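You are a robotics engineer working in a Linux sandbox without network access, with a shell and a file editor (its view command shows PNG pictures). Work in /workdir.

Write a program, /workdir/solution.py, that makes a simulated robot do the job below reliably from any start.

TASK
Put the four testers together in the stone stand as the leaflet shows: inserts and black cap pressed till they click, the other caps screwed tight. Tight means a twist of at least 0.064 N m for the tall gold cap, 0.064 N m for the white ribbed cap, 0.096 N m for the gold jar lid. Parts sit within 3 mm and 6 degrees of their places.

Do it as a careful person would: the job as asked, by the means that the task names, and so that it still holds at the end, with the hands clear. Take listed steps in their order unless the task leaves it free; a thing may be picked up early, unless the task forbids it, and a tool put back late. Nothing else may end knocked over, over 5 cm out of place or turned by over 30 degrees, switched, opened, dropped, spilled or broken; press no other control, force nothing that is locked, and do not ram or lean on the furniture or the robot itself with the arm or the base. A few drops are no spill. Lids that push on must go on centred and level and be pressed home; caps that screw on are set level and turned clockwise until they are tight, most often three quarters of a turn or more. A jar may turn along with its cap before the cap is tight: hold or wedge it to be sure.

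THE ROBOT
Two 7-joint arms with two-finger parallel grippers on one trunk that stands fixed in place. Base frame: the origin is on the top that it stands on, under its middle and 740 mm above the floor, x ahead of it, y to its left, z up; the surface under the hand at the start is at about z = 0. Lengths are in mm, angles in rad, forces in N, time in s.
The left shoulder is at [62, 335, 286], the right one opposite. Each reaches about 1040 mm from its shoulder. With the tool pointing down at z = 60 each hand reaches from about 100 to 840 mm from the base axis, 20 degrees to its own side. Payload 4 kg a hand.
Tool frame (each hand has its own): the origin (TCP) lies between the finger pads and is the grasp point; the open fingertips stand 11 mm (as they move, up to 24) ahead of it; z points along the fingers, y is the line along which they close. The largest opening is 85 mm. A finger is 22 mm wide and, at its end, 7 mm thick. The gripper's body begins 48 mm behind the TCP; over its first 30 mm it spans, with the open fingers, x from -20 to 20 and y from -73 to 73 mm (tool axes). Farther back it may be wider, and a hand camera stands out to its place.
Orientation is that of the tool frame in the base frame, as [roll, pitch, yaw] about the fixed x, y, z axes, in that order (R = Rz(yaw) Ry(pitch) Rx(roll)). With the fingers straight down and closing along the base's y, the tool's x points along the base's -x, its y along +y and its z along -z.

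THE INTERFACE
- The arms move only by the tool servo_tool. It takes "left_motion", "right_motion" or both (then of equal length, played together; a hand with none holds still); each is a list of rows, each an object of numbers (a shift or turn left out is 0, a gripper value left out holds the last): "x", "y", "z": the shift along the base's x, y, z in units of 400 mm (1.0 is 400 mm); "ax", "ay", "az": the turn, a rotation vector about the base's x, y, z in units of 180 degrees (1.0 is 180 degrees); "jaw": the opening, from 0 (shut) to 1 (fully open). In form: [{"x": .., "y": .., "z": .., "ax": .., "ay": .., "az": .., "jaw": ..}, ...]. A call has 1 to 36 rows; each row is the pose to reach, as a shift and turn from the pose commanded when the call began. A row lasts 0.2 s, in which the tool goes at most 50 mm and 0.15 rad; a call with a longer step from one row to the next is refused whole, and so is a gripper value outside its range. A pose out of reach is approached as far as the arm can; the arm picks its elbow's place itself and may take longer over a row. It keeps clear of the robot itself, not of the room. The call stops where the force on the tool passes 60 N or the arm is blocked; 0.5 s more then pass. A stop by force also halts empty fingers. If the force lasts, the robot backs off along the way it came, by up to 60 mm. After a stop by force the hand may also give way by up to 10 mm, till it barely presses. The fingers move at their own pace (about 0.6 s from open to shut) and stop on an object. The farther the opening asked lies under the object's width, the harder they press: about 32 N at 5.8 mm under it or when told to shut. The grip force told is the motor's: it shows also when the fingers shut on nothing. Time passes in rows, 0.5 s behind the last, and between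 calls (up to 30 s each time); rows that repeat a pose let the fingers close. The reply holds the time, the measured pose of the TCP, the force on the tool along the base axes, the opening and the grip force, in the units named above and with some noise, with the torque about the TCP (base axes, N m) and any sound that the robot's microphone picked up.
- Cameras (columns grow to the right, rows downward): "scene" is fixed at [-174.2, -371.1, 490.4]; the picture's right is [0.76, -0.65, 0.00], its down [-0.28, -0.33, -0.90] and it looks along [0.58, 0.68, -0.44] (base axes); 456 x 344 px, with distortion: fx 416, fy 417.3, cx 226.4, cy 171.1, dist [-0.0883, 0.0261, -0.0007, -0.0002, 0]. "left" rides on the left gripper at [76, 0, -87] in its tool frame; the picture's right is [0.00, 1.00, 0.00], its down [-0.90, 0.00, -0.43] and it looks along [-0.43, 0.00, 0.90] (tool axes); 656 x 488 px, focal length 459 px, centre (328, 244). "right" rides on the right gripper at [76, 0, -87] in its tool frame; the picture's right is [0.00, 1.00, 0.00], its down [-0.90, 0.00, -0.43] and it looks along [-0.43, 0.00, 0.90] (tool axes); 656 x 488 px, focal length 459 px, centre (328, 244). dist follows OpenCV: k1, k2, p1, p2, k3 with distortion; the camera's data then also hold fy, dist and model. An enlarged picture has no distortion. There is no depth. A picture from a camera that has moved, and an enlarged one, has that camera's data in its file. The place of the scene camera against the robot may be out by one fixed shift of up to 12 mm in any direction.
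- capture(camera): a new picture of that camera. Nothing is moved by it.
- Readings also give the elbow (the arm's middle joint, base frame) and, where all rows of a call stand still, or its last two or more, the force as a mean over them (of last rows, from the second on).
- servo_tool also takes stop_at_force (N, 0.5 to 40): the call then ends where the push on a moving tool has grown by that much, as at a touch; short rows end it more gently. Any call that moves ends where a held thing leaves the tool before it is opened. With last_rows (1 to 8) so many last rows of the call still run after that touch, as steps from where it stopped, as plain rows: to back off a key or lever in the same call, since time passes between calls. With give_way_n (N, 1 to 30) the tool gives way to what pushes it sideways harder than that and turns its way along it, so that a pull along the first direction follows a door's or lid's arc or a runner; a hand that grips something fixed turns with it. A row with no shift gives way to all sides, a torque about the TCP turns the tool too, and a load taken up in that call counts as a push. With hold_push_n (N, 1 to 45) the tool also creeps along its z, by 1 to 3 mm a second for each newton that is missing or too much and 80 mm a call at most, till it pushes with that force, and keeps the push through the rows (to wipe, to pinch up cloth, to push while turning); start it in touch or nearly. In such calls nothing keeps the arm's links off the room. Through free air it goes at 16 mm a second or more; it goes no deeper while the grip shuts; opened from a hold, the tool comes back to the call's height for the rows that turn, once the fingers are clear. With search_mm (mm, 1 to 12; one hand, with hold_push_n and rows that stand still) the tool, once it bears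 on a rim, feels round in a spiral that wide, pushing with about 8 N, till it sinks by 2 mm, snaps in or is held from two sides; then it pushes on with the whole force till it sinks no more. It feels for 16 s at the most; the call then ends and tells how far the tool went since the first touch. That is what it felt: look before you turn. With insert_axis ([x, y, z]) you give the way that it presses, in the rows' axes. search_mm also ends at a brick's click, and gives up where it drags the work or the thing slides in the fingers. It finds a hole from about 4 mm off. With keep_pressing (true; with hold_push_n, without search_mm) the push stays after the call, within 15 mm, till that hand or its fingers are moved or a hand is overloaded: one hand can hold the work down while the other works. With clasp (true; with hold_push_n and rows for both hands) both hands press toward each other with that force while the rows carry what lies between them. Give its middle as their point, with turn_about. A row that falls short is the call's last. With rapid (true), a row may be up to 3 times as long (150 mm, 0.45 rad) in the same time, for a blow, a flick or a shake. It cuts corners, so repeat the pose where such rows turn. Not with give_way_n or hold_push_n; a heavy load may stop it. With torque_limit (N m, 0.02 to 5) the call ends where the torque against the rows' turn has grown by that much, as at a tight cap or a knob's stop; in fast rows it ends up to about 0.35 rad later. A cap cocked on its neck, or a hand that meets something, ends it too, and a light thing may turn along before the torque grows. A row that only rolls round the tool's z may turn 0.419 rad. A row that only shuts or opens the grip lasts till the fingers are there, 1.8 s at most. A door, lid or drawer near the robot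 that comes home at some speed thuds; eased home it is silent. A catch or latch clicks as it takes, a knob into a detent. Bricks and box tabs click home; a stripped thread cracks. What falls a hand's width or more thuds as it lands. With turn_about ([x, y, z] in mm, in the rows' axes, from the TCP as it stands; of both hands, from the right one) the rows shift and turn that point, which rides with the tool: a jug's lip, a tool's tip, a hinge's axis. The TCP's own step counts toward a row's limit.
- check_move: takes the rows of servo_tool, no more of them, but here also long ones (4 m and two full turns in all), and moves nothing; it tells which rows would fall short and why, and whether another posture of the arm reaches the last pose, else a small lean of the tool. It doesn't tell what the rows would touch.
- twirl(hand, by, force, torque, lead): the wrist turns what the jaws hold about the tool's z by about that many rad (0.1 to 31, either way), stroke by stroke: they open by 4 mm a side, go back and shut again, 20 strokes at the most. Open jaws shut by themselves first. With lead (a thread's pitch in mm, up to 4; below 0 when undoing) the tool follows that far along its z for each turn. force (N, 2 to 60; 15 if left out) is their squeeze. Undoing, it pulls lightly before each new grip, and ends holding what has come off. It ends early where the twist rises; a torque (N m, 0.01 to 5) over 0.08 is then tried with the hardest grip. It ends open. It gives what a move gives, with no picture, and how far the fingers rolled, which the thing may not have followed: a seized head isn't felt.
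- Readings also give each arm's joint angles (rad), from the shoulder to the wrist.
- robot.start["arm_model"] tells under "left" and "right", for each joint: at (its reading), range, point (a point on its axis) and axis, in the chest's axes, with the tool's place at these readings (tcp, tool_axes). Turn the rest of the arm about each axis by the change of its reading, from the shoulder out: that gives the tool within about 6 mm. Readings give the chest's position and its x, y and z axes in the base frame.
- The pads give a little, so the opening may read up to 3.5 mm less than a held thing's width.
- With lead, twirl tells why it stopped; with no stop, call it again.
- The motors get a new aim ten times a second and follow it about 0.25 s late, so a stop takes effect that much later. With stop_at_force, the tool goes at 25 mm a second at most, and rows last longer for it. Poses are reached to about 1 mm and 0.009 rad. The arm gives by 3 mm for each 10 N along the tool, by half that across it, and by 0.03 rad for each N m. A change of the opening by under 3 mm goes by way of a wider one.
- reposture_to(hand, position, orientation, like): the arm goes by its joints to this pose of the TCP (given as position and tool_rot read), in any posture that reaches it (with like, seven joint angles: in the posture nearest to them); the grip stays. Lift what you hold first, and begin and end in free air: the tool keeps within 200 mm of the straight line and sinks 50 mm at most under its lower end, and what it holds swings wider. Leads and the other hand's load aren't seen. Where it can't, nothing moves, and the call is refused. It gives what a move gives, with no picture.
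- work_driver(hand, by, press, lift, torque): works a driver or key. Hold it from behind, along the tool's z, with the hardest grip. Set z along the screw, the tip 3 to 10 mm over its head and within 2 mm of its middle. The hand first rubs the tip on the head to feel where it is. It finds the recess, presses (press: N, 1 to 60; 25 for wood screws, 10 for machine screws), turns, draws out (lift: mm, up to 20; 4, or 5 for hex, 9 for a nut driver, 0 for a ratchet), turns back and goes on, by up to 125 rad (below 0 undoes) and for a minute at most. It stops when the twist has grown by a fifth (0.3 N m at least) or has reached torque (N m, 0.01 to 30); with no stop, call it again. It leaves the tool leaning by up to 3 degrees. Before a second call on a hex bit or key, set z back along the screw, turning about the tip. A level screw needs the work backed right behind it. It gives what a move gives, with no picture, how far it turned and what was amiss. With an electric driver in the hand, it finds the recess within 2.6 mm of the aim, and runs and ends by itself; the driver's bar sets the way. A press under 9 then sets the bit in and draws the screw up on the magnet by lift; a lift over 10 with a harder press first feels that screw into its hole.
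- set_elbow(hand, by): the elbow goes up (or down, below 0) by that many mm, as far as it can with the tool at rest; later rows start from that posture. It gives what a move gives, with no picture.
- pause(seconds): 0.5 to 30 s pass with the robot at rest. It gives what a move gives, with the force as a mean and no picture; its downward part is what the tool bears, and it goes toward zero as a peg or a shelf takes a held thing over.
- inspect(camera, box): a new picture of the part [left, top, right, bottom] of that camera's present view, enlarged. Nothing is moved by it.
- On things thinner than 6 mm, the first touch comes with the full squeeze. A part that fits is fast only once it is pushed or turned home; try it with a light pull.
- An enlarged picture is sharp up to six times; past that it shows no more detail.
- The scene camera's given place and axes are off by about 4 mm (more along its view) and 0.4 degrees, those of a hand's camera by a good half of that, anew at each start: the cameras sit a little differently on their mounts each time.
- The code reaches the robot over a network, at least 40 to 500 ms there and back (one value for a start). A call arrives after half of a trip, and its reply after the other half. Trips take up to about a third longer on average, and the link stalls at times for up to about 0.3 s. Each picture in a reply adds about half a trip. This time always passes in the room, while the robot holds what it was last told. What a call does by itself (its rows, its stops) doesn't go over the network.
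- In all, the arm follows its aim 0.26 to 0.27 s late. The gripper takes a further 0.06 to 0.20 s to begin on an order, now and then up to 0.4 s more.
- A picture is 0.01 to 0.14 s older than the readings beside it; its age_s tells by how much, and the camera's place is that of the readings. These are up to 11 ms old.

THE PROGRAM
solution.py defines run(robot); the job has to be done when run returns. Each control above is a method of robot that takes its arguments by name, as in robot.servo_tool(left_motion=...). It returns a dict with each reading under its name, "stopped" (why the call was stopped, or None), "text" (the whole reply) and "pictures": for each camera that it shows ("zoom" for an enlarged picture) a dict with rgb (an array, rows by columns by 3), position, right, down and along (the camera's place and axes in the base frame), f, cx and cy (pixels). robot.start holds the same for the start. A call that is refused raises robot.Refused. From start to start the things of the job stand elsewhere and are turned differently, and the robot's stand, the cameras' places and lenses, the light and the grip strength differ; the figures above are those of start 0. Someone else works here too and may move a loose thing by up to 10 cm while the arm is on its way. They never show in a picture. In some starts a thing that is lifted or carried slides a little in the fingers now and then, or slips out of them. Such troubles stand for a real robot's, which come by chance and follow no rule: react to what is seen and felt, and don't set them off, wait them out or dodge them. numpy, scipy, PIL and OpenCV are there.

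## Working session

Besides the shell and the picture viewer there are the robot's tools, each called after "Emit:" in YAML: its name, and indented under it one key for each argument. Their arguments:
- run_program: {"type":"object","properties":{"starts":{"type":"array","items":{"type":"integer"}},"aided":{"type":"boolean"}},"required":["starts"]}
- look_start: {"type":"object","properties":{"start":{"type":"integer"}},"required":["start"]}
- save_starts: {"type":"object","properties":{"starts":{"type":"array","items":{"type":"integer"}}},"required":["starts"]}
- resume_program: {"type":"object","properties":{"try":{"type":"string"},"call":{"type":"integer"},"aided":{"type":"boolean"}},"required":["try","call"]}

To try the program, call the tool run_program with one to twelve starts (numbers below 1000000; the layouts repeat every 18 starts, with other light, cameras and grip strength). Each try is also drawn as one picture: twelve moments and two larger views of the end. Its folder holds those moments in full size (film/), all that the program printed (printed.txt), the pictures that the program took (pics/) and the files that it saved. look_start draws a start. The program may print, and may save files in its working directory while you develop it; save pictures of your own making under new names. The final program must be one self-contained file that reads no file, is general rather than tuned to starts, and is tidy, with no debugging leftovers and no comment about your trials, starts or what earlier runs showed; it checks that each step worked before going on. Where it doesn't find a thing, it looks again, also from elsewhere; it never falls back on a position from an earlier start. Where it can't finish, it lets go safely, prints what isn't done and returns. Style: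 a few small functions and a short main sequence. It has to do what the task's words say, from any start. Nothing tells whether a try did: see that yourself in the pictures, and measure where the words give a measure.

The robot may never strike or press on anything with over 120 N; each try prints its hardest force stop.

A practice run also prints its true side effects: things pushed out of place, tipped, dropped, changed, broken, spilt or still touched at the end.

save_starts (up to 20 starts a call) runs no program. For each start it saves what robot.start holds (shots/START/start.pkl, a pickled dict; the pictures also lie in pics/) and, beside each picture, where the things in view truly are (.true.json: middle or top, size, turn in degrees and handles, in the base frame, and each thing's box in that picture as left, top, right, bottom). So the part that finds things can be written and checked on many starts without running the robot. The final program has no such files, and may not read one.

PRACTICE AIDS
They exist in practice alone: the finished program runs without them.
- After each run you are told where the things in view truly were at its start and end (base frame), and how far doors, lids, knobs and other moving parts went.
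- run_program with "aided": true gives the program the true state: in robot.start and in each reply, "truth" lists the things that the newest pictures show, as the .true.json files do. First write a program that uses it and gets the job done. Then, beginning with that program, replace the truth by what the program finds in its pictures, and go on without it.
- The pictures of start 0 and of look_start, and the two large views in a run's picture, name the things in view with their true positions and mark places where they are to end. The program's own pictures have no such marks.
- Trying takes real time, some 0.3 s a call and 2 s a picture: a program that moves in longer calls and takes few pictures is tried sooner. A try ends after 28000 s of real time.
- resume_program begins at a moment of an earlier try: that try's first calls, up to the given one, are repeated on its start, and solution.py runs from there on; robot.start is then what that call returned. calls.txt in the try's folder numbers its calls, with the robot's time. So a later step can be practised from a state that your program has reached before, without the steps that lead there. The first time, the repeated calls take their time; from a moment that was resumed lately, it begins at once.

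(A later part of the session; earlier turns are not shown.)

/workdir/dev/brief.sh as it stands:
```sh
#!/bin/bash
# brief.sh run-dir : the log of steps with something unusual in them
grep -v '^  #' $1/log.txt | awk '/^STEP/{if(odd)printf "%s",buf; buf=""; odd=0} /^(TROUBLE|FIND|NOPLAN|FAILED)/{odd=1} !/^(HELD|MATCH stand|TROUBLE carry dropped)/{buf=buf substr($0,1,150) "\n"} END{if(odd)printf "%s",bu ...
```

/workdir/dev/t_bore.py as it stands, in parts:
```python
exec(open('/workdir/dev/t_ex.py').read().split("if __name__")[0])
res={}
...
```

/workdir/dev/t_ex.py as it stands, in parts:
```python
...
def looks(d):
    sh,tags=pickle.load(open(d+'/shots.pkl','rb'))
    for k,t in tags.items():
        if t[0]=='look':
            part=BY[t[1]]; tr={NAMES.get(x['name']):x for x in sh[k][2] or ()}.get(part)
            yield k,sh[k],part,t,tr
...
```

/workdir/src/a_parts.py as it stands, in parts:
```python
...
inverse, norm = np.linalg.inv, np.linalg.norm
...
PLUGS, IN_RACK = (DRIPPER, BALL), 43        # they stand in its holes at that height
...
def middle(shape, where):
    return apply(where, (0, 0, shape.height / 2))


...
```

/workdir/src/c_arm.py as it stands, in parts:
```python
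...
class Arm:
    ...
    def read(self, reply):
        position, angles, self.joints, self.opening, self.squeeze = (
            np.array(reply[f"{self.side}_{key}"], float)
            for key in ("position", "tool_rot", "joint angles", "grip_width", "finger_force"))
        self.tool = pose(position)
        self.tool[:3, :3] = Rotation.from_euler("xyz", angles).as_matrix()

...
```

```bash
cd /workdir; cat src/f_work.py; cat dev/build.py dev/hook.py dev/trace.py dev/drop.py
```

```text
# ---------------------------------------------------------------- handling

def close_in(room, part, tool):
    """Look at a part from close by and bring the open fingers round it."""
    arm = room.arm
    room.travel(tool @ BACK)
    arm.grip(part.width + PLAY)
    tool = look_at(room, part) @ tool
    arm.move(tool @ between(pose(), BACK, 0.5), 20)
    if arm.move(tool, 5, stop_at_force=5):
        raise Trouble("the fingers met something")


def holding(arm, part):
    return abs(arm.opening - part.width) < 2.8


def squeeze(arm, part):
    arm.grip(0)
    if not holding(arm, part):
        raise Trouble("the fingers didn't get hold of it")


def let_go(arm, part):
    arm.grip(part.width + PLAY)
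    arm.move(arm.aim @ BACK, 25)


def draw_back(arm):
    """Set down whatever a hand holds, open it and take it up."""
    with suppress(Trouble):
        if arm.squeeze > 8 and arm.opening > 2:
            arm.lower(arm.aim[2, 3], 4, 8)
        arm.grip(arm.opening + PLAY)
        arm.move(raised(arm.aim, np.clip(200 - arm.aim[2, 3], 0, 100)), 15)


def look_in_hand(arm, part, held):
    return arm.look(middle(part, arm.tool @ held), (part.height + part.width) / 2 + 8)


def insert(arm, step, held, place):
    """Lower a part onto its tester, and feel for the way in if it stops short."""
    highest = step.rests + np.clip((step.meets - step.rests) / 2, 2, 4)
    arm.move(raised(place, step.meets - step.rests + 5) @ inverse(held), 4)
    if not arm.lower(step.meets - step.home + 16, 6, 3):
        raise Trouble("it met nothing")
    if (arm.tool @ held)[2, 3] > highest:
        arm.follow([arm.aim] * 3, hold_push_n=9, search_mm=4, insert_axis=[0, 0, -1])
    if not step.home - 5 < (arm.tool @ held)[2, 3] < highest + 0.5:
        raise Trouble("it didn't go in")


def put_back(room, part, held, origin):
    """Set a part down on the table again, turned as it was when it was picked up; tell where it is."""
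    arm, centre = room.arm, middle(part, origin) * (1, 1, 0)
    floor = min(distance(part, origin, centre + patch(40, 2)))
    places = np.array([origin] + [pose(spot, yaw) @ pose(-centre - (0, 0, floor)) @ origin for yaw in np.arange(8) * pi / 4
                                  for spot in room.free_spots(part, origin) if floor > 2])
    place = places[(room.cost(places @ inverse(held), part.width + PLAY) + 50 * np.eye(len(places))[0]).argmin()]
    arm.move(raised(arm.aim, 60), 10)
    room.travel(raised(place, 20) @ inverse(held))
    arm.lower(35, 4, 3)
    return place


def carry(room, step, move):
    """Pick a part up and set it down at its next place; if it slides in the fingers or won't go in, put it back."""
    arm, part, final = room.arm, step.part, room.seated(step.part, move.place)
    place = move.put @ inverse(move.pick) @ room.places[part]
    place[:3, 3] = move.place[:3, 3]
    close_in(room, part, move.pick)
    squeeze(arm, part)
    origin = room.places.pop(part)
    held = inverse(arm.tool) @ origin
    held[1, 3] -= apply(held, (0, 0, part.hold))[1]
    before = look_in_hand(arm, part, held)
    try:
        arm.move(raised(arm.aim, 60), 10)
        room.travel(raised(place, 25 + final * (step.meets - step.rests)) @ inverse(held))
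        if likeness(before, look_in_hand(arm, part, held), part, before.tool @ held) < 0.2:
            place = put_back(room, part, held, origin)
        elif final:
            insert(arm, step, held, place)
        else:
            arm.lower(35, 3, 3)
    except Trouble:
        if holding(arm, part):
            put_back(room, part, held, origin)
        raise
    finally:
        room.lost[part] = arm.tool @ held
    room.places[part] = place
    let_go(arm, part)
    look_at(room, part)


def upper_holds(room, step):
    """The ways to hold a part on its tester with the fingers clear of the bottle."""
    return room.holds(step.part, room.places[step.part], STEP_OF[step.tester].home + step.tester.height - 5)


def press(room, step):
    """Push an insert or cap down till it clicks."""
    arm = room.arm
    tools, cost = upper_holds(room, step)
    close_in(room, step.part, tools.reshape(-1, 4, 4)[cost.argmin()])
    squeeze(arm, step.part)
    for force in (22, 12):
        if not arm.clicked:
            arm.lower(20, force, 1)
    let_go(arm, step.part)


def stroke(room, step):
    """The tool pose from which a cap can be turned farthest, and by how much."""
    tools, cost = upper_holds(room, step)
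    lengths = np.arange(11)[:, None, None]
    mean_cost = np.cumsum([np.roll(cost, -length, 1) for length in range(11)], 0) / (lengths + 1)
    length, lean, turn = np.unravel_index((lengths - mean_cost / 3).argmax(), mean_cost.shape)
    if length < 2:
        raise Trouble("there is no room to turn it")
    return tools[lean, turn], length * pi / 12


def screw(room, step):
    """Turn a cap clockwise, stroke by stroke, till the twist has stopped it twice at the same place."""
    arm, cap, axis, stops = room.arm, step.part, room.places[step.part][:3, 3], 0
    start, most = stroke(room, step)
    close_in(room, cap, start)
    while stops < 2:
        if arm.screwed > 6 * pi:
            raise Trouble("it doesn't get tight")
        squeeze(arm, cap)
        stopped = arm.follow([raised(turned(start, -angle, axis), -0.4 * angle)
                              for angle in np.linspace(0, most, int(most / 0.13) + 2)[1:]], torque_limit=step.twist)
        angle = -difference(start, arm.tool)[1][2]
        arm.screwed, stops = arm.screwed + angle, (stops + 1 if angle < 0.4 else 1) * stopped
        start = raised(start, -0.4 * angle * (arm.screwed < 3 * pi))
        arm.grip(cap.width + PLAY)
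        arm.follow([turned(start, -back, axis) for back in np.linspace(angle, 0, int(abs(angle) / 0.13) + 2)[1:]])
    arm.move(arm.aim @ BACK, 25)
    if arm.screwed < 1.5 * pi:
        raise Trouble("it jams before it's home")


def do_step(room, step):
    """Bring a part onto its tester and make it fast; after a mishap, look for it anew and go on from there."""
    part, reason = step.part, "it didn't get home"
    room.arm.clicked, room.arm.screwed = False, 0.0
    for _ in range(16):
        if part not in room.places:
            find(room, part)
        try:
            if not room.seated(part, room.places[part]):
                move = room.plan(part)
                with room.other_arm() if move.arm is room.idle else nullcontext():
                    carry(room, step, move)
            elif step.twist:
                return screw(room, step)
            elif part is step.tester or room.arm.clicked:
                return
            else:
                press(room, step)
        except Trouble as trouble:
            reason = trouble
            room.lose(part)
            for arm in (room.arm, room.idle):
                draw_back(arm)
    raise Trouble(reason)


def run(robot):
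    room, to_do = Room(robot), list(STEPS)
    try:
        find_stand(room)
        find_parts(room)
        for step in STEPS:
            do_step(room, step)
            to_do.remove(step)
        print("The four testers are together.")
    except Trouble as trouble:
        print(f"Stopped at the {to_do[0].part.name}: {trouble}. Not done:", ", ".join(step.part.name for step in to_do))
    for arm in (room.arm, room.idle):
        with suppress(Trouble):
            arm.park()
import sys,glob
src=''.join(open(f).read() for f in sorted(glob.glob('/workdir/src/[a-z]_*.py')))
out=src
for a in sys.argv[1:]:
    if a.startswith('layout='):
        g={}; exec(src,g); exec(open('/workdir/dev/layouts.py').read(),g)
        P=g['layout'](int(a[7:])); names={id(v):k for k,v in g.items() if isinstance(v,g['Shape'])}
        out+='\nLAYOUT={'+','.join(f'{names[id(k)]}:np.array({v.round(5).tolist()})' for k,v in P.items())+'}\n'
    else: out+='\n'+open(f'/workdir/dev/{a}.py').read()
open('/workdir/solution.py','w').write(out.rstrip()+'\n')
compile(out,'s','exec')
# ======== development hook
import pickle, time as _time
np.set_printoptions(precision=2, suppress=True, linewidth=200)
LOG = open('log.txt', 'w')
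def note(*a):
    print(*a, file=LOG); LOG.flush()
class Spy:
    def __init__(s, robot):
        s.r, s.start, s.Refused, s.n, s.shots, s.last = robot, robot.start, robot.Refused, 0, {}, robot.start
        s.side = 'left'
    def __getattr__(s, name):
        def call(**k):
            s.n += 1
            try: r = getattr(s.r, name)(**k)
            except s.r.Refused as e:
                note(f'  #{s.n} {name} REFUSED {e}'); raise
            if 'left_position' in r:
                s.last = r; d = k.get('hand', 'right' if 'right_motion' in k else 'left')
                extra = {a: b for a, b in k.items() if not a.endswith('motion') and a not in ('position', 'orientation', 'like', 'hand')}
                known = ('t', 'text', 'stopped', 'pictures', 'truth', 'chest position', 'chest axes')
                more = {a: b for a, b in r.items() if a not in known and not a.startswith(('left_', 'right_'))}
                note(f"  #{s.n} {d[0]} {name[:6]} {len(k.get(d+'_motion', []))} t={r['t']} p={r[d+'_position']} F={r[d+'_wrist_force']} Tz={r[d+'_wrist_torque'][2]} yaw={r[d+'_tool_rot'][2]} w={r[d+'_grip_width']} g={r[d+'_finger_force']}", extra or '', (r['stopped'] or '').replace('the force on the tool changed by as much as was asked', 'FORCE').split('; the commanded')[0][:150], {a: b for a, b in more.items() if 'allow' not in a and not a.startswith('stopped')} or '')
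            else:
                s.shots[s.n] = (list(r['pictures'].values())[0], {a: b for a, b in s.last.items() if a not in ('pictures', 'text', 'truth')}, r.get('truth'))
            return r
        return call
def show(T):
    return f'{T[:3,3].round(2)} z={T[:3,2].round(3)} yaw={np.degrees(np.arctan2(T[1,0],T[0,0])):.1f}'
def draw(view, shape, where, name):
    im = (np.exp(view.colour) - 15).clip(0, 255).astype(np.uint8)[..., ::-1].copy()
    im = (255 * (im / 255.) ** .7).astype(np.uint8)
    for u in view.project(apply(where, outline(shape, where, view.eye, view.things)[0])):
        cv2.circle(im, tuple((u.clip(-999, 1999) * 16).round().astype(int)), 18, (255, 0, 255), -1, cv2.LINE_AA, 4)
    cv2.imwrite(name.replace(' ', '') + '.jpg', im)
NAMES={'square cream jar':JAR,'square oil bottle':OIL,'square spray bottle':SPRAY,'square roll-on bottle':ROLL_ON,'inner lid':INNER_LID,'red dripper':DRIPPER,'roller ball':BALL,'spray pump':PUMP,'gold jar lid':JAR_LID,'white ribbed cap':WHITE_CAP,'black spray cap':BLACK_CAP,'tall gold cap':GOLD_CAP}
def truth(robot, since=0):
    return {t['name']: t for n, s in robot.shots.items() if n >= since for t in s[2] or ()}
def true_pose(t):
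    sh = NAMES[t['name']]; x, y, z = t['centre']; yaw = np.radians(t['yaw'])
    if t['tilt'] > 60:
        return resting(sh, 90, yaw - pi / 2, (x, y, 0))
    return pose((x, y, t['foot_top_z'][0]), yaw)
def tell(robot, part):
    t = {NAMES.get(k): v for k, v in truth(robot, robot.n).items()}.get(part)
    return t and (t['centre'], t['yaw'], t['tilt'], t['foot_top_z'])
TAGS = {}
ROOM = []
def _wrap(name, after=None, before=None):
    f = globals()[name]
    def g(*a, **k):
        if before: before(*a)
        try: r = f(*a, **k)
        except Trouble as e:
            if not getattr(e, 'told', 0): note('TROUBLE', name, e); e.told = 1
            raise
        if after: after(r, *a)
        return r
    globals()[name] = g
def _spy(): return ROOM[0].arm.robot
def _tag(*t): 
    r = ROOM[0]; TAGS[_spy().n] = (*t, r.arm.lens, r.arm.side, {k.name: v for k, v in r.places.items()})
def _brief(part, w): return f'{middle(part, w).round(1)} tilt={np.degrees(np.arccos(w[2,2].clip(-1,1))):.0f}'
_wrap('find_stand', lambda r, room: note('STAND', show(room.places[STAND]), difference(LENS, room.arm.lens)), lambda room: ROOM.append(room))
_wrap('overhead', lambda r, room, p, h: _tag('over', h))
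_wrap('sightings', lambda r, room, l, shape, tl, ways: note('SIGHT', shape.name, ' | '.join(f'{s:.2f} {_brief(shape, w)}' for s, _, w in r[:3 if len(ways) > 1 else 2])))
_wrap('find_parts', lambda r, room: note('MISSING', [p.name for p in STEP_OF if p not in room.places], room.table.tint))
_wrap('close_view', lambda r, room, part, where: _tag('look', part.name, where))
_wrap('look_in_hand', lambda r, arm, part, held: (_tag('hand', part.name, held), note('HELD', part.name, _brief(part, arm.tool @ held), tell(arm.robot, part))))
_wrap('likeness', lambda r, *a: note(f'LIKE {r:.2f}'))
_m = match
def match(views, shape, where):
    r = _m(views, shape, where)
    if views[0].focal > 470 or (shape is STAND and STAND in ROOM[0].places): note(f'MATCH {shape.name} {r:.2f}', _brief(shape, where), tell(_spy(), shape))
    return r
_wrap('look_at', lambda r, room, part: None)
_wrap('examine', lambda r, room, part, g: note('EXAMINE', part.name, len(g), part in room.places))
_wrap('find', None, lambda room, part: (note('FIND', part.name), print('find', part.name, _spy().last['t'])))
_wrap('put_back', None, lambda room, part, *a: (note('PUTBACK', part.name), print('put back', part.name, _spy().last['t'])))
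_wrap('carry', None, lambda room, step, move: note('CARRY', step.part.name, room.arm.side, _brief(step.part, move.place), f'slopes {np.degrees(np.arccos(-move.pick[2,2].clip(-1,1))):.0f} {np.degrees(np.arccos(-move.put[2,2].clip(-1,1))):.0f}'))
for _n in ('insert', 'close_in', 'squeeze', 'press', 'screw', 'calibrate', 'spot_stand'): _wrap(_n)
_wrap('do_step', lambda r, room, step: note('DONE', step.part.name, room.arm.clicked, round(room.arm.screwed, 1)), lambda room, step: note('STEP', step.part.name, _spy().last['t']))
_run = run
def run(robot):
    spy = Spy(robot)
    try: _run(spy)
    finally:
        keep = {k: v for k, v in spy.shots.items()}
        pickle.dump((keep, TAGS), open('shots.pkl', 'wb'))
_plan = Room.plan
def _p(self, part):
    try: return _plan(self, part)
    except Trouble as e:
        note('NOPLAN', part.name, _brief(part, self.places[part])); raise
Room.plan = _p
DROPS = {INNER_LID: 1, DRIPPER: 1, BALL: 1}
STEPS = [s for s in STEPS if s.part in DROPS or s.part in {STEP_OF[p].tester for p in DROPS}]
_lih2 = look_in_hand
def look_in_hand(arm, part, held):
    v = _lih2(arm, part, held)
    if DROPS.get(part):
        DROPS[part] -= 1; rng = np.random.default_rng(int(abs(arm.joints[0]) * 1e4 + arm.robot.last['t'] * 10))
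        arm.move(raised(arm.aim, rng.uniform(80, 170)), 20)
        v = rng.normal(0, 1, 3) * (8, 8, 0); w = rng.normal(0, 1, 3) * (2, 2, 0)
        way = [pose(v * k) @ arm.aim @ nudge(np.r_[0, 0, 0, w * k]) for k in range(1, 6)]
        arm.follow(way[:2]); arm.follow(way[2:], part.width + 25)
        note('DROP', part.name, middle(part, arm.tool @ held)); ROOM[0].lost[part] = arm.tool @ held
        raise Trouble('dropped')
    return v
_ds = do_step
def do_step(room, step):
    if step.tester is not step.part and step.tester not in room.places: return
    try: _ds(room, step)
    except Trouble as e:
        note('FAILED', step.part.name, e); print('FAILED', step.part.name, e); room.lose(step.part)
```

```bash
cd /workdir; for s in 48 49 50; do echo "=== $s"; dev/brief.sh runs/016_start$s | cut -c1-170 | head -70; done
```

```text
=== 48
STEP inner lid 232.3
CARRY inner lid left [276.   49.9  64.8] tilt=0 slopes 0 0
MATCH inner lid 0.87 [431.1 -97.    6.5] tilt=0 ([431.0, -97.0, 7.0], 85.0, 0, [0.0, 14.0])
TROUBLE squeeze the fingers didn't get hold of it
FIND inner lid
SIGHT inner lid 0.80 [473.3 -66.9   6.5] tilt=0 | 0.58 [471.8 -68.5   6.5] tilt=180 | 0.53 [472.4 -67.8   8.8] tilt=141
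MATCH inner lid 0.73 [472.7 -67.9   6.5] tilt=0 ([473.0, -67.0, 7.0], 98.0, 0, [0.0, 14.0])
EXAMINE inner lid 4 True
CARRY inner lid left [276.   49.9  64.8] tilt=0 slopes 0 0
MATCH inner lid 0.90 [472.9 -67.    6.5] tilt=0 ([473.0, -67.0, 7.0], 98.0, 0, [0.0, 14.0])
DROP inner lid [507.51 -24.49 127.97]
FIND inner lid
SIGHT inner lid 0.83 [492.5 -39.8   6.5] tilt=0 | 0.57 [491.6 -40.8   6.5] tilt=180 | 0.55 [493.3 -38.9   8.8] tilt=141
MATCH inner lid 0.73 [492.4 -39.6   6.5] tilt=0 ([493.0, -40.0, 7.0], 105.0, 0, [0.0, 14.0])
EXAMINE inner lid 3 True
CARRY inner lid left [276.   49.9  64.8] tilt=0 slopes 0 0
MATCH inner lid 0.91 [493.1 -39.3   6.5] tilt=0 ([493.0, -40.0, 7.0], 105.0, 0, [0.0, 14.0])
LIKE 0.57
MATCH inner lid 0.68 [275.5  49.4  64.8] tilt=0 ([276.0, 50.0, 64.0], 150.0, 0, [57.0, 71.0])
DONE inner lid True 0.0
STEP red dripper 374.0
CARRY red dripper left [276.  105.9  79.2] tilt=0 slopes 0 0
MATCH red dripper 0.77 [400.8 116.6  53.2] tilt=0 ([401.0, 117.0, 53.0], -90.0, 0, [43.0, 63.0])
DROP red dripper [429.87 123.93 169.66]
FIND red dripper
SIGHT red dripper 0.28 [335.7 136.5  10.2] tilt=0 | 0.27 [336.3 138.3  10.2] tilt=180 | 0.19 [331.  136.3   7. ] tilt=98
MATCH red dripper 0.18 [339.7 130.5  10.2] tilt=0 ([336.0, 137.0, 7.0], -164.0, 100, [-3.0, 17.0])
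EXAMINE red dripper 2 False
SIGHT red dripper 0.20 [335.9 138.   10.2] tilt=0 | 0.19 [335.5 137.9  10.2] tilt=180
MATCH red dripper 0.16 [337.8 132.2  10.2] tilt=0 ([336.0, 137.0, 7.0], -164.0, 100, [-3.0, 17.0])
EXAMINE red dripper 1 False
SIGHT red dripper 0.09 [336.5 136.5  10.2] tilt=0 | 0.09 [336.6 136.4  10.2] tilt=180
TROUBLE find it's nowhere to be seen
FAILED red dripper it's nowhere to be seen
STEP roller ball 507.6
CARRY roller ball left [275.9 217.9  91.8] tilt=0 slopes 0 0
MATCH roller ball 0.80 [400.7 213.1  53.8] tilt=0 ([401.0, 213.0, 54.0], -90.0, 0, [43.0, 64.0])
DROP roller ball [306.64 268.29 165.9 ]
FIND roller ball
SIGHT roller ball 0.40 [604.  -31.8  10.8] tilt=0 | 0.37 [262.1  78.6  47.2] tilt=98 | 0.35 [352.8 234.5   7.2] tilt=98
MATCH roller ball 0.05 [607.9 -36.1  10.8] tilt=180 ([352.0, 232.0, 7.0], -153.0, 96, [-4.0, 18.0])
EXAMINE roller ball 1 False
MATCH roller ball 0.06 [264.9  84.5  47.2] tilt=98 ([352.0, 232.0, 7.0], -153.0, 96, [-4.0, 18.0])
EXAMINE roller ball 2 False
MATCH roller ball 0.19 [354.1 227.1  10.8] tilt=180 ([352.0, 232.0, 7.0], -153.0, 96, [-4.0, 18.0])
EXAMINE roller ball 3 False
MATCH roller ball 0.12 [257.  422.8   7.2] tilt=98 ([352.0, 232.0, 7.0], -153.0, 96, [-4.0, 18.0])
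EXAMINE roller ball 2 False
SIGHT roller ball 0.46 [675.4  13.4  10.8] tilt=0 | 0.37 [353.1 230.7  10.8] tilt=180 | 0.32 [351.9 230.2  10.8] tilt=0
EXAMINE roller ball 1 False
MATCH roller ball 0.21 [350.7 236.9   7.2] tilt=98 ([352.0, 232.0, 7.0], -153.0, 96, [-4.0, 18.0])
EXAMINE roller ball 3 False
MATCH roller ball 0.12 [455.5 421.2   7.2] tilt=98 ([352.0, 232.0, 7.0], -153.0, 96, [-4.0, 18.0])
EXAMINE roller ball 2 False
MATCH roller ball 0.11 [479.7 419.8   7.2] tilt=98 ([352.0, 232.0, 7.0], -153.0, 96, [-4.0, 18.0])
EXAMINE roller ball 2 False
SIGHT roller ball 0.61 [653.4  30.5  10.8] tilt=180 | 0.60 [655.3  27.7  10.8] tilt=0 | 0.49 [590.1 -12.6  10.8] tilt=180
EXAMINE roller ball 2 False
MATCH roller ball 0.07 [593.7  -7.2  10.8] tilt=180 ([352.0, 232.0, 7.0], -153.0, 96, [-4.0, 18.0])
EXAMINE roller ball 2 False
EXAMINE roller ball 3 False
MATCH roller ball 0.01 [ 500.1 -307.6    7.2] tilt=98 None
EXAMINE roller ball 1 False
TROUBLE find it's nowhere to be seen
FAILED roller ball it's nowhere to be seen
=== 49
STEP cream jar 105.3
CARRY cream jar left [275.9 150.1  42.4] tilt=0 slopes 25 25
MATCH cream jar 0.75 [115.8 216.1  18.4] tilt=0 ([116.0, 216.0, 19.0], 57.0, 0, [0.0, 37.0])
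TROUBLE squeeze the fingers didn't get hold of it
FIND cream jar
SIGHT cream jar 0.64 [177.8 203.6  18.4] tilt=0 | 0.44 [177.  204.7  18.4] tilt=180 | 0.33 [260.7 -65.   18.4] tilt=180
MATCH cream jar 0.59 [178.3 203.7  18.4] tilt=0 ([178.0, 204.0, 19.0], 59.0, 0, [0.0, 37.0])
EXAMINE cream jar 5 True
CARRY cream jar left [275.9 150.1  42.4] tilt=0 slopes 16 16
MATCH cream jar 0.76 [178.2 204.   18.4] tilt=0 ([178.0, 204.0, 19.0], 59.0, 0, [0.0, 37.0])
LIKE 0.55
MATCH cream jar 0.77 [276.  150.3  42.4] tilt=0 ([276.0, 150.0, 43.0], 90.0, 0, [24.0, 61.0])
DONE cream jar False 0.0
STEP inner lid 312.4
CARRY inner lid left [275.9 150.1  64.8] tilt=0 slopes 8 8
MATCH inner lid 0.86 [189.5 121.2   6.5] tilt=0 ([190.0, 121.0, 7.0], 67.0, 0, [0.0, 14.0])
DROP inner lid [207.27 106.2   87.67]
FIND inner lid
SIGHT inner lid 0.73 [177.5 121.1   6.5] tilt=180 | 0.62 [174.6 121.1   8.8] tilt=141 | 0.52 [176.4 123.6   6.5] tilt=0
MATCH inner lid 0.82 [177.7 122.3   6.5] tilt=180 ([178.0, 122.0, 7.0], 70.0, 180, [0.0, 14.0])
EXAMINE inner lid 6 True
NOPLAN inner lid [177.7 122.3   6.5] tilt=180
FIND inner lid
SIGHT inner lid 0.71 [177.6 121.6   6.5] tilt=180 | 0.67 [175.2 122.4   8.8] tilt=141 | 0.54 [176.4 123.2   6.5] tilt=0
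MATCH inner lid 0.74 [177.6 122.4   6.5] tilt=180 ([178.0, 122.0, 7.0], 70.0, 180, [0.0, 14.0])
EXAMINE inner lid 5 True
NOPLAN inner lid [177.6 122.4   6.5] tilt=180
FIND inner lid
SIGHT inner lid 0.71 [177.6 122.1   6.5] tilt=180 | 0.64 [178.  126.4   8.8] tilt=141 | 0.61 [177.6 122.5   6.5] tilt=0
MATCH inner lid 0.69 [177.7 122.1   6.5] tilt=180 ([178.0, 122.0, 7.0], 70.0, 180, [0.0, 14.0])
EXAMINE inner lid 5 True
NOPLAN inner lid [177.7 122.1   6.5] tilt=180
FIND inner lid
SIGHT inner lid 0.74 [177.  121.6   6.5] tilt=180 | 0.61 [178.8 124.9   8.8] tilt=141 | 0.58 [177.8 122.6   6.5] tilt=0
MATCH inner lid 0.72 [177.7 122.5   6.5] tilt=180 ([178.0, 122.0, 7.0], 70.0, 180, [0.0, 14.0])
EXAMINE inner lid 5 True
NOPLAN inner lid [177.7 122.5   6.5] tilt=180
FIND inner lid
SIGHT inner lid 0.74 [178.1 122.1   6.5] tilt=180 | 0.58 [181.8 122.9   8.8] tilt=141 | 0.56 [177.2 122.5   6.5] tilt=0
MATCH inner lid 0.73 [177.5 122.2   6.5] tilt=180 ([178.0, 122.0, 7.0], 70.0, 180, [0.0, 14.0])
EXAMINE inner lid 5 True
NOPLAN inner lid [177.5 122.2   6.5] tilt=180
FIND inner lid
SIGHT inner lid 0.71 [177.6 121.8   6.5] tilt=180 | 0.60 [177.4 121.6   6.5] tilt=0 | 0.60 [177.1 124.4   8.8] tilt=141
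MATCH inner lid 0.72 [177.8 122.1   6.5] tilt=180 ([178.0, 122.0, 7.0], 70.0, 180, [0.0, 14.0])
EXAMINE inner lid 4 True
NOPLAN inner lid [177.8 122.1   6.5] tilt=180
FIND inner lid
SIGHT inner lid 0.74 [177.4 121.5   6.5] tilt=180 | 0.64 [176.3 125.4   8.8] tilt=141 | 0.61 [177.7 122.7   6.5] tilt=0
MATCH inner lid 0.67 [178.3 122.5   6.5] tilt=180 ([178.0, 122.0, 7.0], 70.0, 180, [0.0, 14.0])
EXAMINE inner lid 5 True
NOPLAN inner lid [178.3 122.5   6.5] tilt=180
FIND inner lid
SIGHT inner lid 0.73 [178.5 122.    6.5] tilt=180 | 0.57 [177.5 121.4   6.5] tilt=0 | 0.57 [179.6 119.7   8.8] tilt=141
MATCH inner lid 0.65 [178.1 122.1   6.5] tilt=180 ([178.0, 122.0, 7.0], 70.0, 180, [0.0, 14.0])
EXAMINE inner lid 5 True
NOPLAN inner lid [178.1 122.1   6.5] tilt=180
FIND inner lid
SIGHT inner lid 0.70 [177.5 121.9   6.5] tilt=180 | 0.60 [177.5 122.7   6.5] tilt=0 | 0.59 [177.3 126.2   8.8] tilt=141
MATCH inner lid 0.69 [178.1 122.7   6.5] tilt=180 ([178.0, 122.0, 7.0], 70.0, 180, [0.0, 14.0])
EXAMINE inner lid 4 True
NOPLAN inner lid [178.1 122.7   6.5] tilt=180
FIND inner lid
SIGHT inner lid 0.73 [176.6 121.7   6.5] tilt=180 | 0.63 [175.9 125.3   8.8] tilt=141 | 0.51 [175.5 120.7   6.5] tilt=0
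MATCH inner lid 0.65 [178.1 122.3   6.5] tilt=180 ([178.0, 122.0, 7.0], 70.0, 180, [0.0, 14.0])
EXAMINE inner lid 5 True
NOPLAN inner lid [178.1 122.3   6.5] tilt=180
FIND inner lid
SIGHT inner lid 0.71 [177.5 121.9   6.5] tilt=180 | 0.63 [176.2 123.5   8.8] tilt=141 | 0.62 [177.2 122.3   6.5] tilt=0
MATCH inner lid 0.73 [177.5 122.9   6.5] tilt=180 ([178.0, 122.0, 7.0], 70.0, 180, [0.0, 14.0])
=== 50
STEP inner lid 207.6
CARRY inner lid left [275.8 100.3  64.8] tilt=0 slopes 8 8
MATCH inner lid 0.87 [241.1 -57.7   6.5] tilt=0 ([241.0, -58.0, 7.0], 26.0, 0, [0.0, 14.0])
DROP inner lid [292.96 -53.28 138.52]
FIND inner lid
SIGHT inner lid 0.81 [267.4 -57.2   6.5] tilt=0 | 0.56 [267.6 -56.7   6.5] tilt=180 | 0.46 [268.5 -56.6   8.8] tilt=141
MATCH inner lid 0.55 [268.1 -57.7   6.5] tilt=0 ([269.0, -57.0, 7.0], 31.0, 0, [0.0, 14.0])
EXAMINE inner lid 3 True
CARRY inner lid left [275.8 100.3  64.8] tilt=0 slopes 8 8
MATCH inner lid 0.86 [268.4 -57.5   6.5] tilt=0 ([269.0, -57.0, 7.0], 31.0, 0, [0.0, 14.0])
TROUBLE carry the hand was stopped: stopped in row 7 (left hand): the held thing left the tool; the commanded pose is now the measured one
FIND inner lid
SIGHT inner lid 0.79 [265.6 -61.2   6.5] tilt=0 | 0.54 [264.5 -61.9   6.5] tilt=180 | 0.48 [265.1 -61.1   8.8] tilt=141
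MATCH inner lid 0.65 [265.3 -60.9   6.5] tilt=0 ([264.0, -61.0, 7.0], 34.0, 0, [0.0, 14.0])
EXAMINE inner lid 4 True
CARRY inner lid left [275.8 100.3  64.8] tilt=0 slopes 8 8
MATCH inner lid 0.87 [263.8 -61.5   6.5] tilt=0 ([264.0, -61.0, 7.0], 34.0, 0, [0.0, 14.0])
LIKE -0.01
PUTBACK inner lid
MATCH inner lid 0.86 [263.7 -62.2   6.5] tilt=0 ([264.0, -61.0, 7.0], 34.0, 0, [0.0, 14.0])
CARRY inner lid left [275.8 100.3  64.8] tilt=0 slopes 8 8
MATCH inner lid 0.88 [263.9 -62.2   6.5] tilt=0 ([264.0, -61.0, 7.0], 34.0, 0, [0.0, 14.0])
LIKE 0.51
MATCH inner lid 0.71 [275.2  99.5  64.8] tilt=0 ([275.0, 99.0, 65.0], -101.0, 0, [58.0, 72.0])
DONE inner lid True 0.0
STEP red dripper 426.9
CARRY red dripper left [275.7 156.3  79.2] tilt=0 slopes 0 0
MATCH red dripper 0.82 [400.7 167.   53.2] tilt=0 ([401.0, 167.0, 53.0], -90.0, 0, [43.0, 63.0])
DROP red dripper [439.3  153.78 189.97]
FIND red dripper
SIGHT red dripper 0.35 [532.4 164.1  10.2] tilt=180 | 0.34 [533.1 164.7  10.2] tilt=0 | 0.22 [533.7 159.9   7. ] tilt=98
MATCH red dripper 0.21 [532.1 160.9   7. ] tilt=98 ([534.0, 165.0, 7.0], -92.0, 100, [-4.0, 17.0])
EXAMINE red dripper 3 False
SIGHT red dripper 0.24 [534.3 163.5  10.2] tilt=0 | 0.21 [532.5 163.4  10.2] tilt=180 | 0.14 [535.  159.8   7. ] tilt=98
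MATCH red dripper 0.21 [528.  163.7  10.2] tilt=0 ([534.0, 165.0, 7.0], -92.0, 100, [-4.0, 17.0])
EXAMINE red dripper 2 False
SIGHT red dripper 0.24 [534.1 164.4  10.2] tilt=0 | 0.22 [532.9 165.   10.2] tilt=180 | 0.16 [537.2 159.8   7. ] tilt=98
MATCH red dripper 0.19 [528.  163.8  10.2] tilt=0 ([534.0, 165.0, 7.0], -92.0, 100, [-4.0, 17.0])
EXAMINE red dripper 2 False
TROUBLE find it's nowhere to be seen
FAILED red dripper it's nowhere to be seen
STEP roller ball 627.6
CARRY roller ball left [275.6 268.3  91.8] tilt=0 slopes 0 0
MATCH roller ball 0.80 [401.1 263.   53.8] tilt=0 ([401.0, 263.0, 54.0], -90.0, 0, [43.0, 64.0])
DROP roller ball [388.26 264.87 139.12]
FIND roller ball
SIGHT roller ball 0.36 [670.1 -33.6  10.8] tilt=0 | 0.30 [479.3 212.1   7.2] tilt=98 | 0.29 [477.8 213.4  10.8] tilt=0
MATCH roller ball 0.10 [673.  -33.3  10.8] tilt=0 ([477.0, 214.0, 7.0], 133.0, 95, [-4.0, 18.0])
EXAMINE roller ball 1 False
MATCH roller ball 0.23 [478.2 207.3  10.8] tilt=180 ([477.0, 214.0, 7.0], 133.0, 95, [-4.0, 18.0])
EXAMINE roller ball 3 False
MATCH roller ball 0.10 [583.  161.9   7.2] tilt=98 ([477.0, 214.0, 7.0], 133.0, 95, [-4.0, 18.0])
EXAMINE roller ball 1 False
MATCH roller ball 0.12 [580.6 139.    7.2] tilt=98 ([477.0, 214.0, 7.0], 133.0, 95, [-4.0, 18.0])
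EXAMINE roller ball 1 False
SIGHT roller ball 0.28 [465.2 468.5   7.2] tilt=98 | 0.28 [450.8 468.4   7.2] tilt=98 | 0.26 [477.7 212.9  10.8] tilt=0
MATCH roller ball 0.12 [452.7 471.1   7.2] tilt=98 ([477.0, 214.0, 7.0], 133.0, 95, [-4.0, 18.0])
EXAMINE roller ball 2 False
MATCH roller ball 0.21 [478.3 207.8  10.8] tilt=180 ([477.0, 214.0, 7.0], 133.0, 95, [-4.0, 18.0])
EXAMINE roller ball 1 False
MATCH roller ball 0.05 [601.2 372.6  10.8] tilt=180 ([477.0, 214.0, 7.0], 133.0, 95, [-4.0, 18.0])
EXAMINE roller ball 1 False
MATCH roller ball 0.11 [ 503.9 -160.6    7.2] tilt=98 ([477.0, 214.0, 7.0], 133.0, 95, [-4.0, 18.0])
EXAMINE roller ball 1 False
MATCH roller ball 0.03 [641.4 379.3  10.8] tilt=180 ([477.0, 214.0, 7.0], 133.0, 95, [-4.0, 18.0])
EXAMINE roller ball 2 False
SIGHT roller ball 0.35 [ 322.5 -365.2    7.2] tilt=98 | 0.32 [665.5 -35.6  10.8] tilt=180 | 0.31 [ 261.8 -407.4    7.2] tilt=98
MATCH roller ball 0.15 [ 317.8 -359.     7.2] tilt=98 ([477.0, 214.0, 7.0], 133.0, 95, [-4.0, 18.0])
EXAMINE roller ball 1 False
EXAMINE roller ball 2 False
```

```bash
cd /workdir; grep -n "stopped\|FORCE\|force" runs/016_start49/log.txt | grep -v "stop_at_force" | cut -c1-260 | head -20; cat dev/t_ex.py; cat dev/lib.py
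```

```text
645:  #666 l servo_ 6 t=1499.8 p=[622.6, 77.9, 165.6] F=[-3.1, 1.1, 2.2] Tz=0.01 yaw=0.817 w=55.2 g=0.0  stopped in row 6 (left hand): the force on the tool passed its limit at 60 N (the readings are from after the stop) {'stops so far': '1, the hardest at 60 
711:  #754 l servo_ 6 t=1702.2 p=[617.6, 51.1, 157.3] F=[-2.4, -0.9, 3.2] Tz=0.05 yaw=3.048 w=51.6 g=0.4  stopped in row 3 (left hand): the held thing left the tool {'stops so far': '1, the hardest at 60 N'}
732:  #773 l servo_ 6 t=1765.5 p=[643.6, 97.0, 178.8] F=[-3.8, 1.7, 3.5] Tz=0.04 yaw=0.367 w=52.8 g=0.1  stopped in row 6 (left hand): the force on the tool passed its limit at 77 N (the readings are from after the stop) {'stops so far': '2, the hardest at 77 
735:  #776 l servo_ 6 t=1779.3 p=[625.0, 94.3, 150.9] F=[-4.8, -0.8, 3.7] Tz=0.01 yaw=-2.772 w=53.9 g=0.0  stopped in row 6 (left hand): the force on the tool passed its limit at 60 N (the readings are from after the stop) {'stops so far': '3, the hardest at 7
747:  #787 l servo_ 9 t=1820.5 p=[635.0, 68.1, 174.4] F=[-4.0, -1.2, 2.3] Tz=-0.08 yaw=-1.934 w=52.7 g=0.1  stopped in row 9 (left hand): the force on the tool passed its limit at 60 N (the readings are from after the stop) {'stops so far': '4, the hardest at 
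750:  #790 l servo_ 6 t=1834.9 p=[608.7, 173.4, 134.1] F=[-2.6, 1.2, 1.5] Tz=0.06 yaw=2.351 w=52.4 g=0.1  stopped in row 6 (left hand): the force on the tool passed its limit at 68 N (the readings are from after the stop) {'stops so far': '5, the hardest at 77
exec(open('/workdir/dev/lib.py').read())
def looks(d):
    sh,tags=pickle.load(open(d+'/shots.pkl','rb'))
    for k,t in tags.items():
        if t[0]=='look':
            part=BY[t[1]]; tr={NAMES.get(x['name']):x for x in sh[k][2] or ()}.get(part)
            yield k,sh[k],part,t,tr
if __name__=='__main__':
  ims=[];cnt={}
  for d in ('runs/015_start46','runs/015_start47'):
    for k,shot,part,t,tr in looks(d):
        if tr and tr['tilt']>60 and part in (GOLD_CAP,JAR_LID,WHITE_CAP,BLACK_CAP,BALL,DRIPPER) and norm(middle(part,t[2])-tr['centre'])<6:
            key=(part,tr['tilt']>150); cnt[key]=cnt.get(key,0)+1
            if cnt[key]<=3:
                im=cv2.resize(shot[0]['rgb'][:,84:572,::-1],(266,266),interpolation=cv2.INTER_AREA); im=(255*(im/255.)**.8).astype(np.uint8)
                cv2.putText(im,f"{d[-2:]} {k} {tr['tilt']}",(3,14),0,.5,(255,0,255),1); ims.append(im)
  ims+=[0*ims[0]]*(-len(ims)%6)
  cv2.imwrite('tmp/m.png',np.vstack([np.hstack(ims[i:i+6]) for i in range(0,len(ims),6)]))
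import sys,glob,pickle,time,os
exec(''.join(open(f).read() for f in sorted(glob.glob('/workdir/src/[a-z]_*.py'))))
os.chdir('/workdir/tmp'); exec(open('/workdir/dev/hook.py').read()); os.chdir('/workdir')
BY={s.part.name:s.part for s in STEPS}
def tool_of(r,side):
    T=pose(r[side+'_position']); T[:3,:3]=Rotation.from_euler('xyz',r[side+'_tool_rot']).as_matrix(); return T
def mkview(shot,lens,side='left'):
    T=tool_of(shot[1],side); v=View(shot[0],T,lens)
    for s in (-1,1): v.leave_out(apply(T,finger(shot[1][side+'_grip_width'],s)))
    return v
def load(d):
    sh,tags=pickle.load(open(d+'/shots.pkl','rb'))
    lens=[t for t in tags.values() if t[0]=='cal'][0][1]
    tr={t['name']:t for k,g in tags.items() if g[0]=='survey' for t in sh[k][2]}
    t=tr['red dripper']; stand=pose((t['centre'][0]-125,t['centre'][1]+13,0))
    return sh,tags,lens,tr,stand
def rgb(c): return (255*((np.exp(c)-15).clip(0,255)/255.)**.8).astype(np.uint8)[...,::-1]
RUNS=sorted(glob.glob('runs/01[12]_start*'))
```

```bash
cd /workdir; sed -n '636,648p;703,713p;728,752p' runs/016_start49/log.txt | cut -c1-200; ls runs/016_start49; cat > dev/t_ex2.py <<'E'
exec(open('/workdir/dev/t_ex.py').read().split("if __name__")[0])
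ims=[]
for d in sorted(glob.glob('runs/016_start*')):
    cnt={}
    for k,shot,part,t,tr in looks(d):
        if tr and tr['tilt']>60 and part in PLUGS and norm(middle(part,t[2])-tr['centre'])<8:
            cnt[part]=cnt.get(part,0)+1
            if cnt[part]<=2:
                im=cv2.resize(shot[0]['rgb'][:,84:572,::-1],(330,330),interpolation=cv2.INTER_AREA); im=(255*(im/255.)**.8).astype(np.uint8)
                cv2.putText(im,f"{d[-2:]} {k} {tr['tilt']} {tr['yaw']}",(3,14),0,.5,(255,0,255),1); ims.append(im)
                print(d,k,part.name,tr)
ims+=[0*ims[0]]*(-len(ims)%4)
cv2.imwrite('tmp/m.png',np.vstack([np.hstack(ims[i:i+4]) for i in range(0,len(ims),4)]))
E
export OMP_NUM_THREADS=1; python dev/t_ex2.py | cut -c1-300
```

```text
  #657 l repost 0 t=1479.5 p=[269.3, 183.6, 316.7] F=[0.1, 0.2, -0.3] Tz=-0.02 yaw=-2.552 w=48.5 g=0.0   
  #658 l servo_ 7 t=1481.8 p=[270.0, 182.4, 151.9] F=[0.6, 0.6, -0.2] Tz=0.02 yaw=-2.553 w=48.5 g=0.1   
  #660 l servo_ 2 t=1483.6 p=[269.4, 183.6, 191.1] F=[-0.7, 0.3, 0.2] Tz=0.0 yaw=-2.551 w=48.5 g=0.0   
  #661 l repost 0 t=1488.3 p=[323.3, 183.2, 189.8] F=[0.4, -0.2, 0.0] Tz=0.02 yaw=-0.611 w=48.5 g=0.0   
  #662 l servo_ 2 t=1489.5 p=[322.5, 182.1, 151.2] F=[0.8, 0.6, 1.0] Tz=0.02 yaw=-0.611 w=48.5 g=0.0   
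MATCH roller ball 0.21 [290.9 201.6  47.2] tilt=98 ([514.0, 276.0, 7.0], -114.0, 96, [-3.0, 17.0])
EXAMINE roller ball 1 False
  #664 l servo_ 3 t=1492.3 p=[323.1, 181.9, 250.4] F=[-0.8, -0.4, -0.5] Tz=0.02 yaw=-0.613 w=48.5 g=0.1   
  #665 l repost 0 t=1497.7 p=[622.4, 83.6, 249.8] F=[-0.7, -0.3, -0.1] Tz=0.02 yaw=0.813 w=48.5 g=0.1   
  #666 l servo_ 6 t=1499.8 p=[622.6, 77.9, 165.6] F=[-3.1, 1.1, 2.2] Tz=0.01 yaw=0.817 w=55.2 g=0.0  stopped in row 6 (left hand): the force on the tool passed its limit at 60 N (the readings are from
  #667 l servo_ 3 t=1501.3 p=[621.7, 76.3, 251.1] F=[-1.0, 0.0, -0.8] Tz=-0.03 yaw=0.819 w=51.4 g=0.1   {'stops so far': '1, the hardest at 60 N'}
  #668 l repost 0 t=1509.0 p=[560.3, 60.3, 250.1] F=[1.3, -0.5, -0.5] Tz=-0.02 yaw=-2.629 w=51.4 g=0.0   {'stops so far': '1, the hardest at 60 N'}
  #669 l servo_ 8 t=1511.5 p=[558.9, 57.5, 63.7] F=[-3.8, -2.1, 3.8] Tz=-0.07 yaw=-2.618 w=52.3 g=1.7   {'stops so far': '1, the hardest at 60 N'}
  #741 l repost 0 t=1668.4 p=[475.5, -140.1, 316.8] F=[-0.5, -0.3, 0.2] Tz=0.03 yaw=-1.183 w=51.2 g=0.0   {'stops so far': '1, the hardest at 60 N'}
  #743 l repost 0 t=1671.5 p=[474.7, 30.4, 317.3] F=[-0.1, 0.9, 0.7] Tz=0.05 yaw=-1.185 w=51.2 g=0.0   {'stops so far': '1, the hardest at 60 N'}
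  #745 l repost 0 t=1674.0 p=[464.2, 194.6, 316.9] F=[0.2, 0.2, -0.4] Tz=-0.05 yaw=-0.785 w=51.2 g=0.1   {'stops so far': '1, the hardest at 60 N'}
  #747 l repost 0 t=1676.7 p=[456.6, 354.0, 317.2] F=[0.7, 0.7, 0.3] Tz=0.01 yaw=-0.395 w=51.2 g=0.0   {'stops so far': '1, the hardest at 60 N'}
  #749 l repost 0 t=1679.9 p=[454.1, 511.6, 317.0] F=[-0.3, 0.6, 0.6] Tz=0.01 yaw=0.0 w=51.2 g=0.1   {'stops so far': '1, the hardest at 60 N'}
SIGHT roller ball 0.46 [662.9  48.5  10.8] tilt=180 | 0.37 [664.3  49.6  10.8] tilt=0 | 0.34 [512.7 274.8  10.8] tilt=0
  #751 l repost 0 t=1696.9 p=[616.7, 52.7, 316.7] F=[-0.4, -0.3, 1.0] Tz=0.02 yaw=3.051 w=51.2 g=0.0   {'stops so far': '1, the hardest at 60 N'}
  #752 l servo_ 9 t=1700.2 p=[614.6, 50.7, 114.3] F=[-6.4, -0.9, 7.6] Tz=0.3 yaw=3.056 w=55.3 g=3.6   {'stops so far': '1, the hardest at 60 N'}
  #754 l servo_ 6 t=1702.2 p=[617.6, 51.1, 157.3] F=[-2.4, -0.9, 3.2] Tz=0.05 yaw=3.048 w=51.6 g=0.4  stopped in row 3 (left hand): the held thing left the tool {'stops so far': '1, the hardest at 60 
MATCH roller ball 0.21 [659.9  54.8  10.8] tilt=0 None
EXAMINE roller ball 3 False
MATCH roller ball 0.19 [ 247.7 -351.6    7.2] tilt=98 ([514.0, 276.0, 7.0], -114.0, 96, [-3.0, 17.0])
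EXAMINE roller ball 1 False
  #771 l servo_ 4 t=1756.2 p=[249.3, -323.9, 250.0] F=[-0.1, 0.6, -0.5] Tz=-0.02 yaw=1.661 w=51.0 g=0.1   {'stops so far': '1, the hardest at 60 N'}
  #772 l repost 0 t=1763.3 p=[648.9, 98.9, 250.2] F=[0.5, -0.6, 0.1] Tz=0.0 yaw=0.363 w=51.0 g=0.1   {'stops so far': '1, the hardest at 60 N'}
  #773 l servo_ 6 t=1765.5 p=[643.6, 97.0, 178.8] F=[-3.8, 1.7, 3.5] Tz=0.04 yaw=0.367 w=52.8 g=0.1  stopped in row 6 (left hand): the force on the tool passed its limit at 77 N (the readings are from
  #774 l servo_ 3 t=1767.0 p=[646.0, 97.6, 246.3] F=[-0.8, 0.1, -0.3] Tz=-0.04 yaw=0.365 w=50.2 g=0.1   {'stops so far': '2, the hardest at 77 N'}
  #775 l repost 0 t=1776.6 p=[631.9, 92.5, 250.0] F=[-0.5, -0.5, -0.3] Tz=-0.04 yaw=-2.78 w=50.2 g=0.1   {'stops so far': '2, the hardest at 77 N'}
  #776 l servo_ 6 t=1779.3 p=[625.0, 94.3, 150.9] F=[-4.8, -0.8, 3.7] Tz=0.01 yaw=-2.772 w=53.9 g=0.0  stopped in row 6 (left hand): the force on the tool passed its limit at 60 N (the readings are fr
EXAMINE roller ball 1 False
  #777 l servo_ 3 t=1780.8 p=[624.6, 95.1, 250.9] F=[-0.4, 0.5, -0.8] Tz=0.02 yaw=-2.77 w=51.1 g=0.0   {'stops so far': '3, the hardest at 77 N'}
  #778 l repost 0 t=1787.2 p=[272.8, -323.2, 250.3] F=[-0.2, 0.4, -0.1] Tz=-0.01 yaw=-1.456 w=51.1 g=0.0   {'stops so far': '3, the hardest at 77 N'}
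  #779 l servo_ 6 t=1789.4 p=[274.6, -323.8, 113.4] F=[0.3, 0.1, 0.0] Tz=0.02 yaw=-1.456 w=51.1 g=0.0   {'stops so far': '3, the hardest at 77 N'}
  #781 l servo_ 6 t=1792.1 p=[273.5, -322.7, 320.2] F=[-1.2, 0.3, -1.1] Tz=-0.05 yaw=-1.456 w=51.1 g=0.1   {'stops so far': '3, the hardest at 77 N'}
  #782 l repost 0 t=1800.2 p=[291.8, -328.1, 319.8] F=[-0.1, 0.0, 0.8] Tz=0.0 yaw=1.093 w=51.1 g=0.0   {'stops so far': '3, the hardest at 77 N'}
  #783 l servo_ 9 t=1802.9 p=[291.5, -326.9, 112.7] F=[0.9, 0.5, -0.1] Tz=0.02 yaw=1.091 w=51.1 g=0.1   {'stops so far': '3, the hardest at 77 N'}
MATCH roller ball 0.20 [ 271.3 -351.5    7.2] tilt=98 ([514.0, 276.0, 7.0], -114.0, 96, [-3.0, 17.0])
EXAMINE roller ball 1 False
  #785 l servo_ 6 t=1806.3 p=[289.6, -328.9, 316.7] F=[-0.3, -0.1, -0.7] Tz=0.0 yaw=1.092 w=51.1 g=0.0   {'stops so far': '3, the hardest at 77 N'}
  #786 l repost 0 t=1817.9 p=[634.8, 75.7, 319.8] F=[-0.2, 0.5, 0.4] Tz=0.0 yaw=-1.957 w=51.1 g=0.1   {'stops so far': '3, the hardest at 77 N'}
  #787 l servo_ 9 t=1820.5 p=[635.0, 68.1, 174.4] F=[-4.0, -1.2, 2.3] Tz=-0.08 yaw=-1.934 w=52.7 g=0.1  stopped in row 9 (left hand): the force on the tool passed its limit at 60 N (the readings are f
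  #788 l servo_ 3 t=1822.0 p=[636.4, 68.9, 247.5] F=[1.0, -0.7, -0.6] Tz=-0.04 yaw=-1.934 w=51.2 g=0.1   {'stops so far': '4, the hardest at 77 N'}
  #789 l repost 0 t=1832.5 p=[614.0, 172.4, 250.2] F=[0.1, 0.6, -0.5] Tz=-0.03 yaw=2.386 w=51.2 g=0.1   {'stops so far': '4, the hardest at 77 N'}
  #790 l servo_ 6 t=1834.9 p=[608.7, 173.4, 134.1] F=[-2.6, 1.2, 1.5] Tz=0.06 yaw=2.351 w=52.4 g=0.1  stopped in row 6 (left hand): the force on the tool passed its limit at 68 N (the readings are fro
EXAMINE roller ball 1 False
TROUBLE find it's nowhere to be seen
calls.txt
film
film.png
log.txt
pics
printed.txt
shots.pkl
solution.py
runs/016_start48 239 red dripper {'name': 'red dripper', 'centre': [336.0, 137.0, 7.0], 'size': [15.0, 15.0, 20.0], 'yaw': -164.0, 'tilt': 100, 'foot_top_z': [-3.0, 17.0]}
runs/016_start48 243 red dripper {'name': 'red dripper', 'centre': [336.0, 137.0, 7.0], 'size': [15.0, 15.0, 20.0], 'yaw': -164.0, 'tilt': 100, 'foot_top_z': [-3.0, 17.0]}
runs/016_start48 348 roller ball {'name': 'roller ball', 'centre': [352.0, 232.0, 7.0], 'size': [15.0, 15.0, 21.0], 'yaw': -153.0, 'tilt': 96, 'foot_top_z': [-4.0, 18.0]}
runs/016_start48 352 roller ball {'name': 'roller ball', 'centre': [352.0, 232.0, 7.0], 'size': [15.0, 15.0, 21.0], 'yaw': -153.0, 'tilt': 96, 'foot_top_z': [-4.0, 18.0]}
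runs/016_start49 554 red dripper {'name': 'red dripper', 'centre': [466.0, 222.0, 7.0], 'size': [15.0, 15.0, 20.0], 'yaw': -54.0, 'tilt': 100, 'foot_top_z': [-4.0, 18.0]}
runs/016_start49 558 red dripper {'name': 'red dripper', 'centre': [466.0, 222.0, 7.0], 'size': [15.0, 15.0, 20.0], 'yaw': -54.0, 'tilt': 100, 'foot_top_z': [-4.0, 18.0]}
runs/016_start49 674 roller ball {'name': 'roller ball', 'centre': [514.0, 276.0, 7.0], 'size': [15.0, 15.0, 21.0], 'yaw': -114.0, 'tilt': 96, 'foot_top_z': [-3.0, 17.0]}
runs/016_start49 678 roller ball {'name': 'roller ball', 'centre': [514.0, 276.0, 7.0], 'size': [15.0, 15.0, 21.0], 'yaw': -114.0, 'tilt': 96, 'foot_top_z': [-3.0, 17.0]}
runs/016_start50 244 red dripper {'name': 'red dripper', 'centre': [534.0, 165.0, 7.0], 'size': [15.0, 15.0, 20.0], 'yaw': -92.0, 'tilt': 100, 'foot_top_z': [-4.0, 17.0]}
runs/016_start50 248 red dripper {'name': 'red dripper', 'centre': [534.0, 165.0, 7.0], 'size': [15.0, 15.0, 20.0], 'yaw': -92.0, 'tilt': 100, 'foot_top_z': [-4.0, 17.0]}
runs/016_start50 357 roller ball {'name': 'roller ball', 'centre': [477.0, 214.0, 7.0], 'size': [15.0, 15.0, 21.0], 'yaw': 133.0, 'tilt': 95, 'foot_top_z': [-4.0, 18.0]}
runs/016_start50 361 roller ball {'name': 'roller ball', 'centre': [477.0, 214.0, 7.0], 'size': [15.0, 15.0, 21.0], 'yaw': 133.0, 'tilt': 95, 'foot_top_z': [-4.0, 18.0]}
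```

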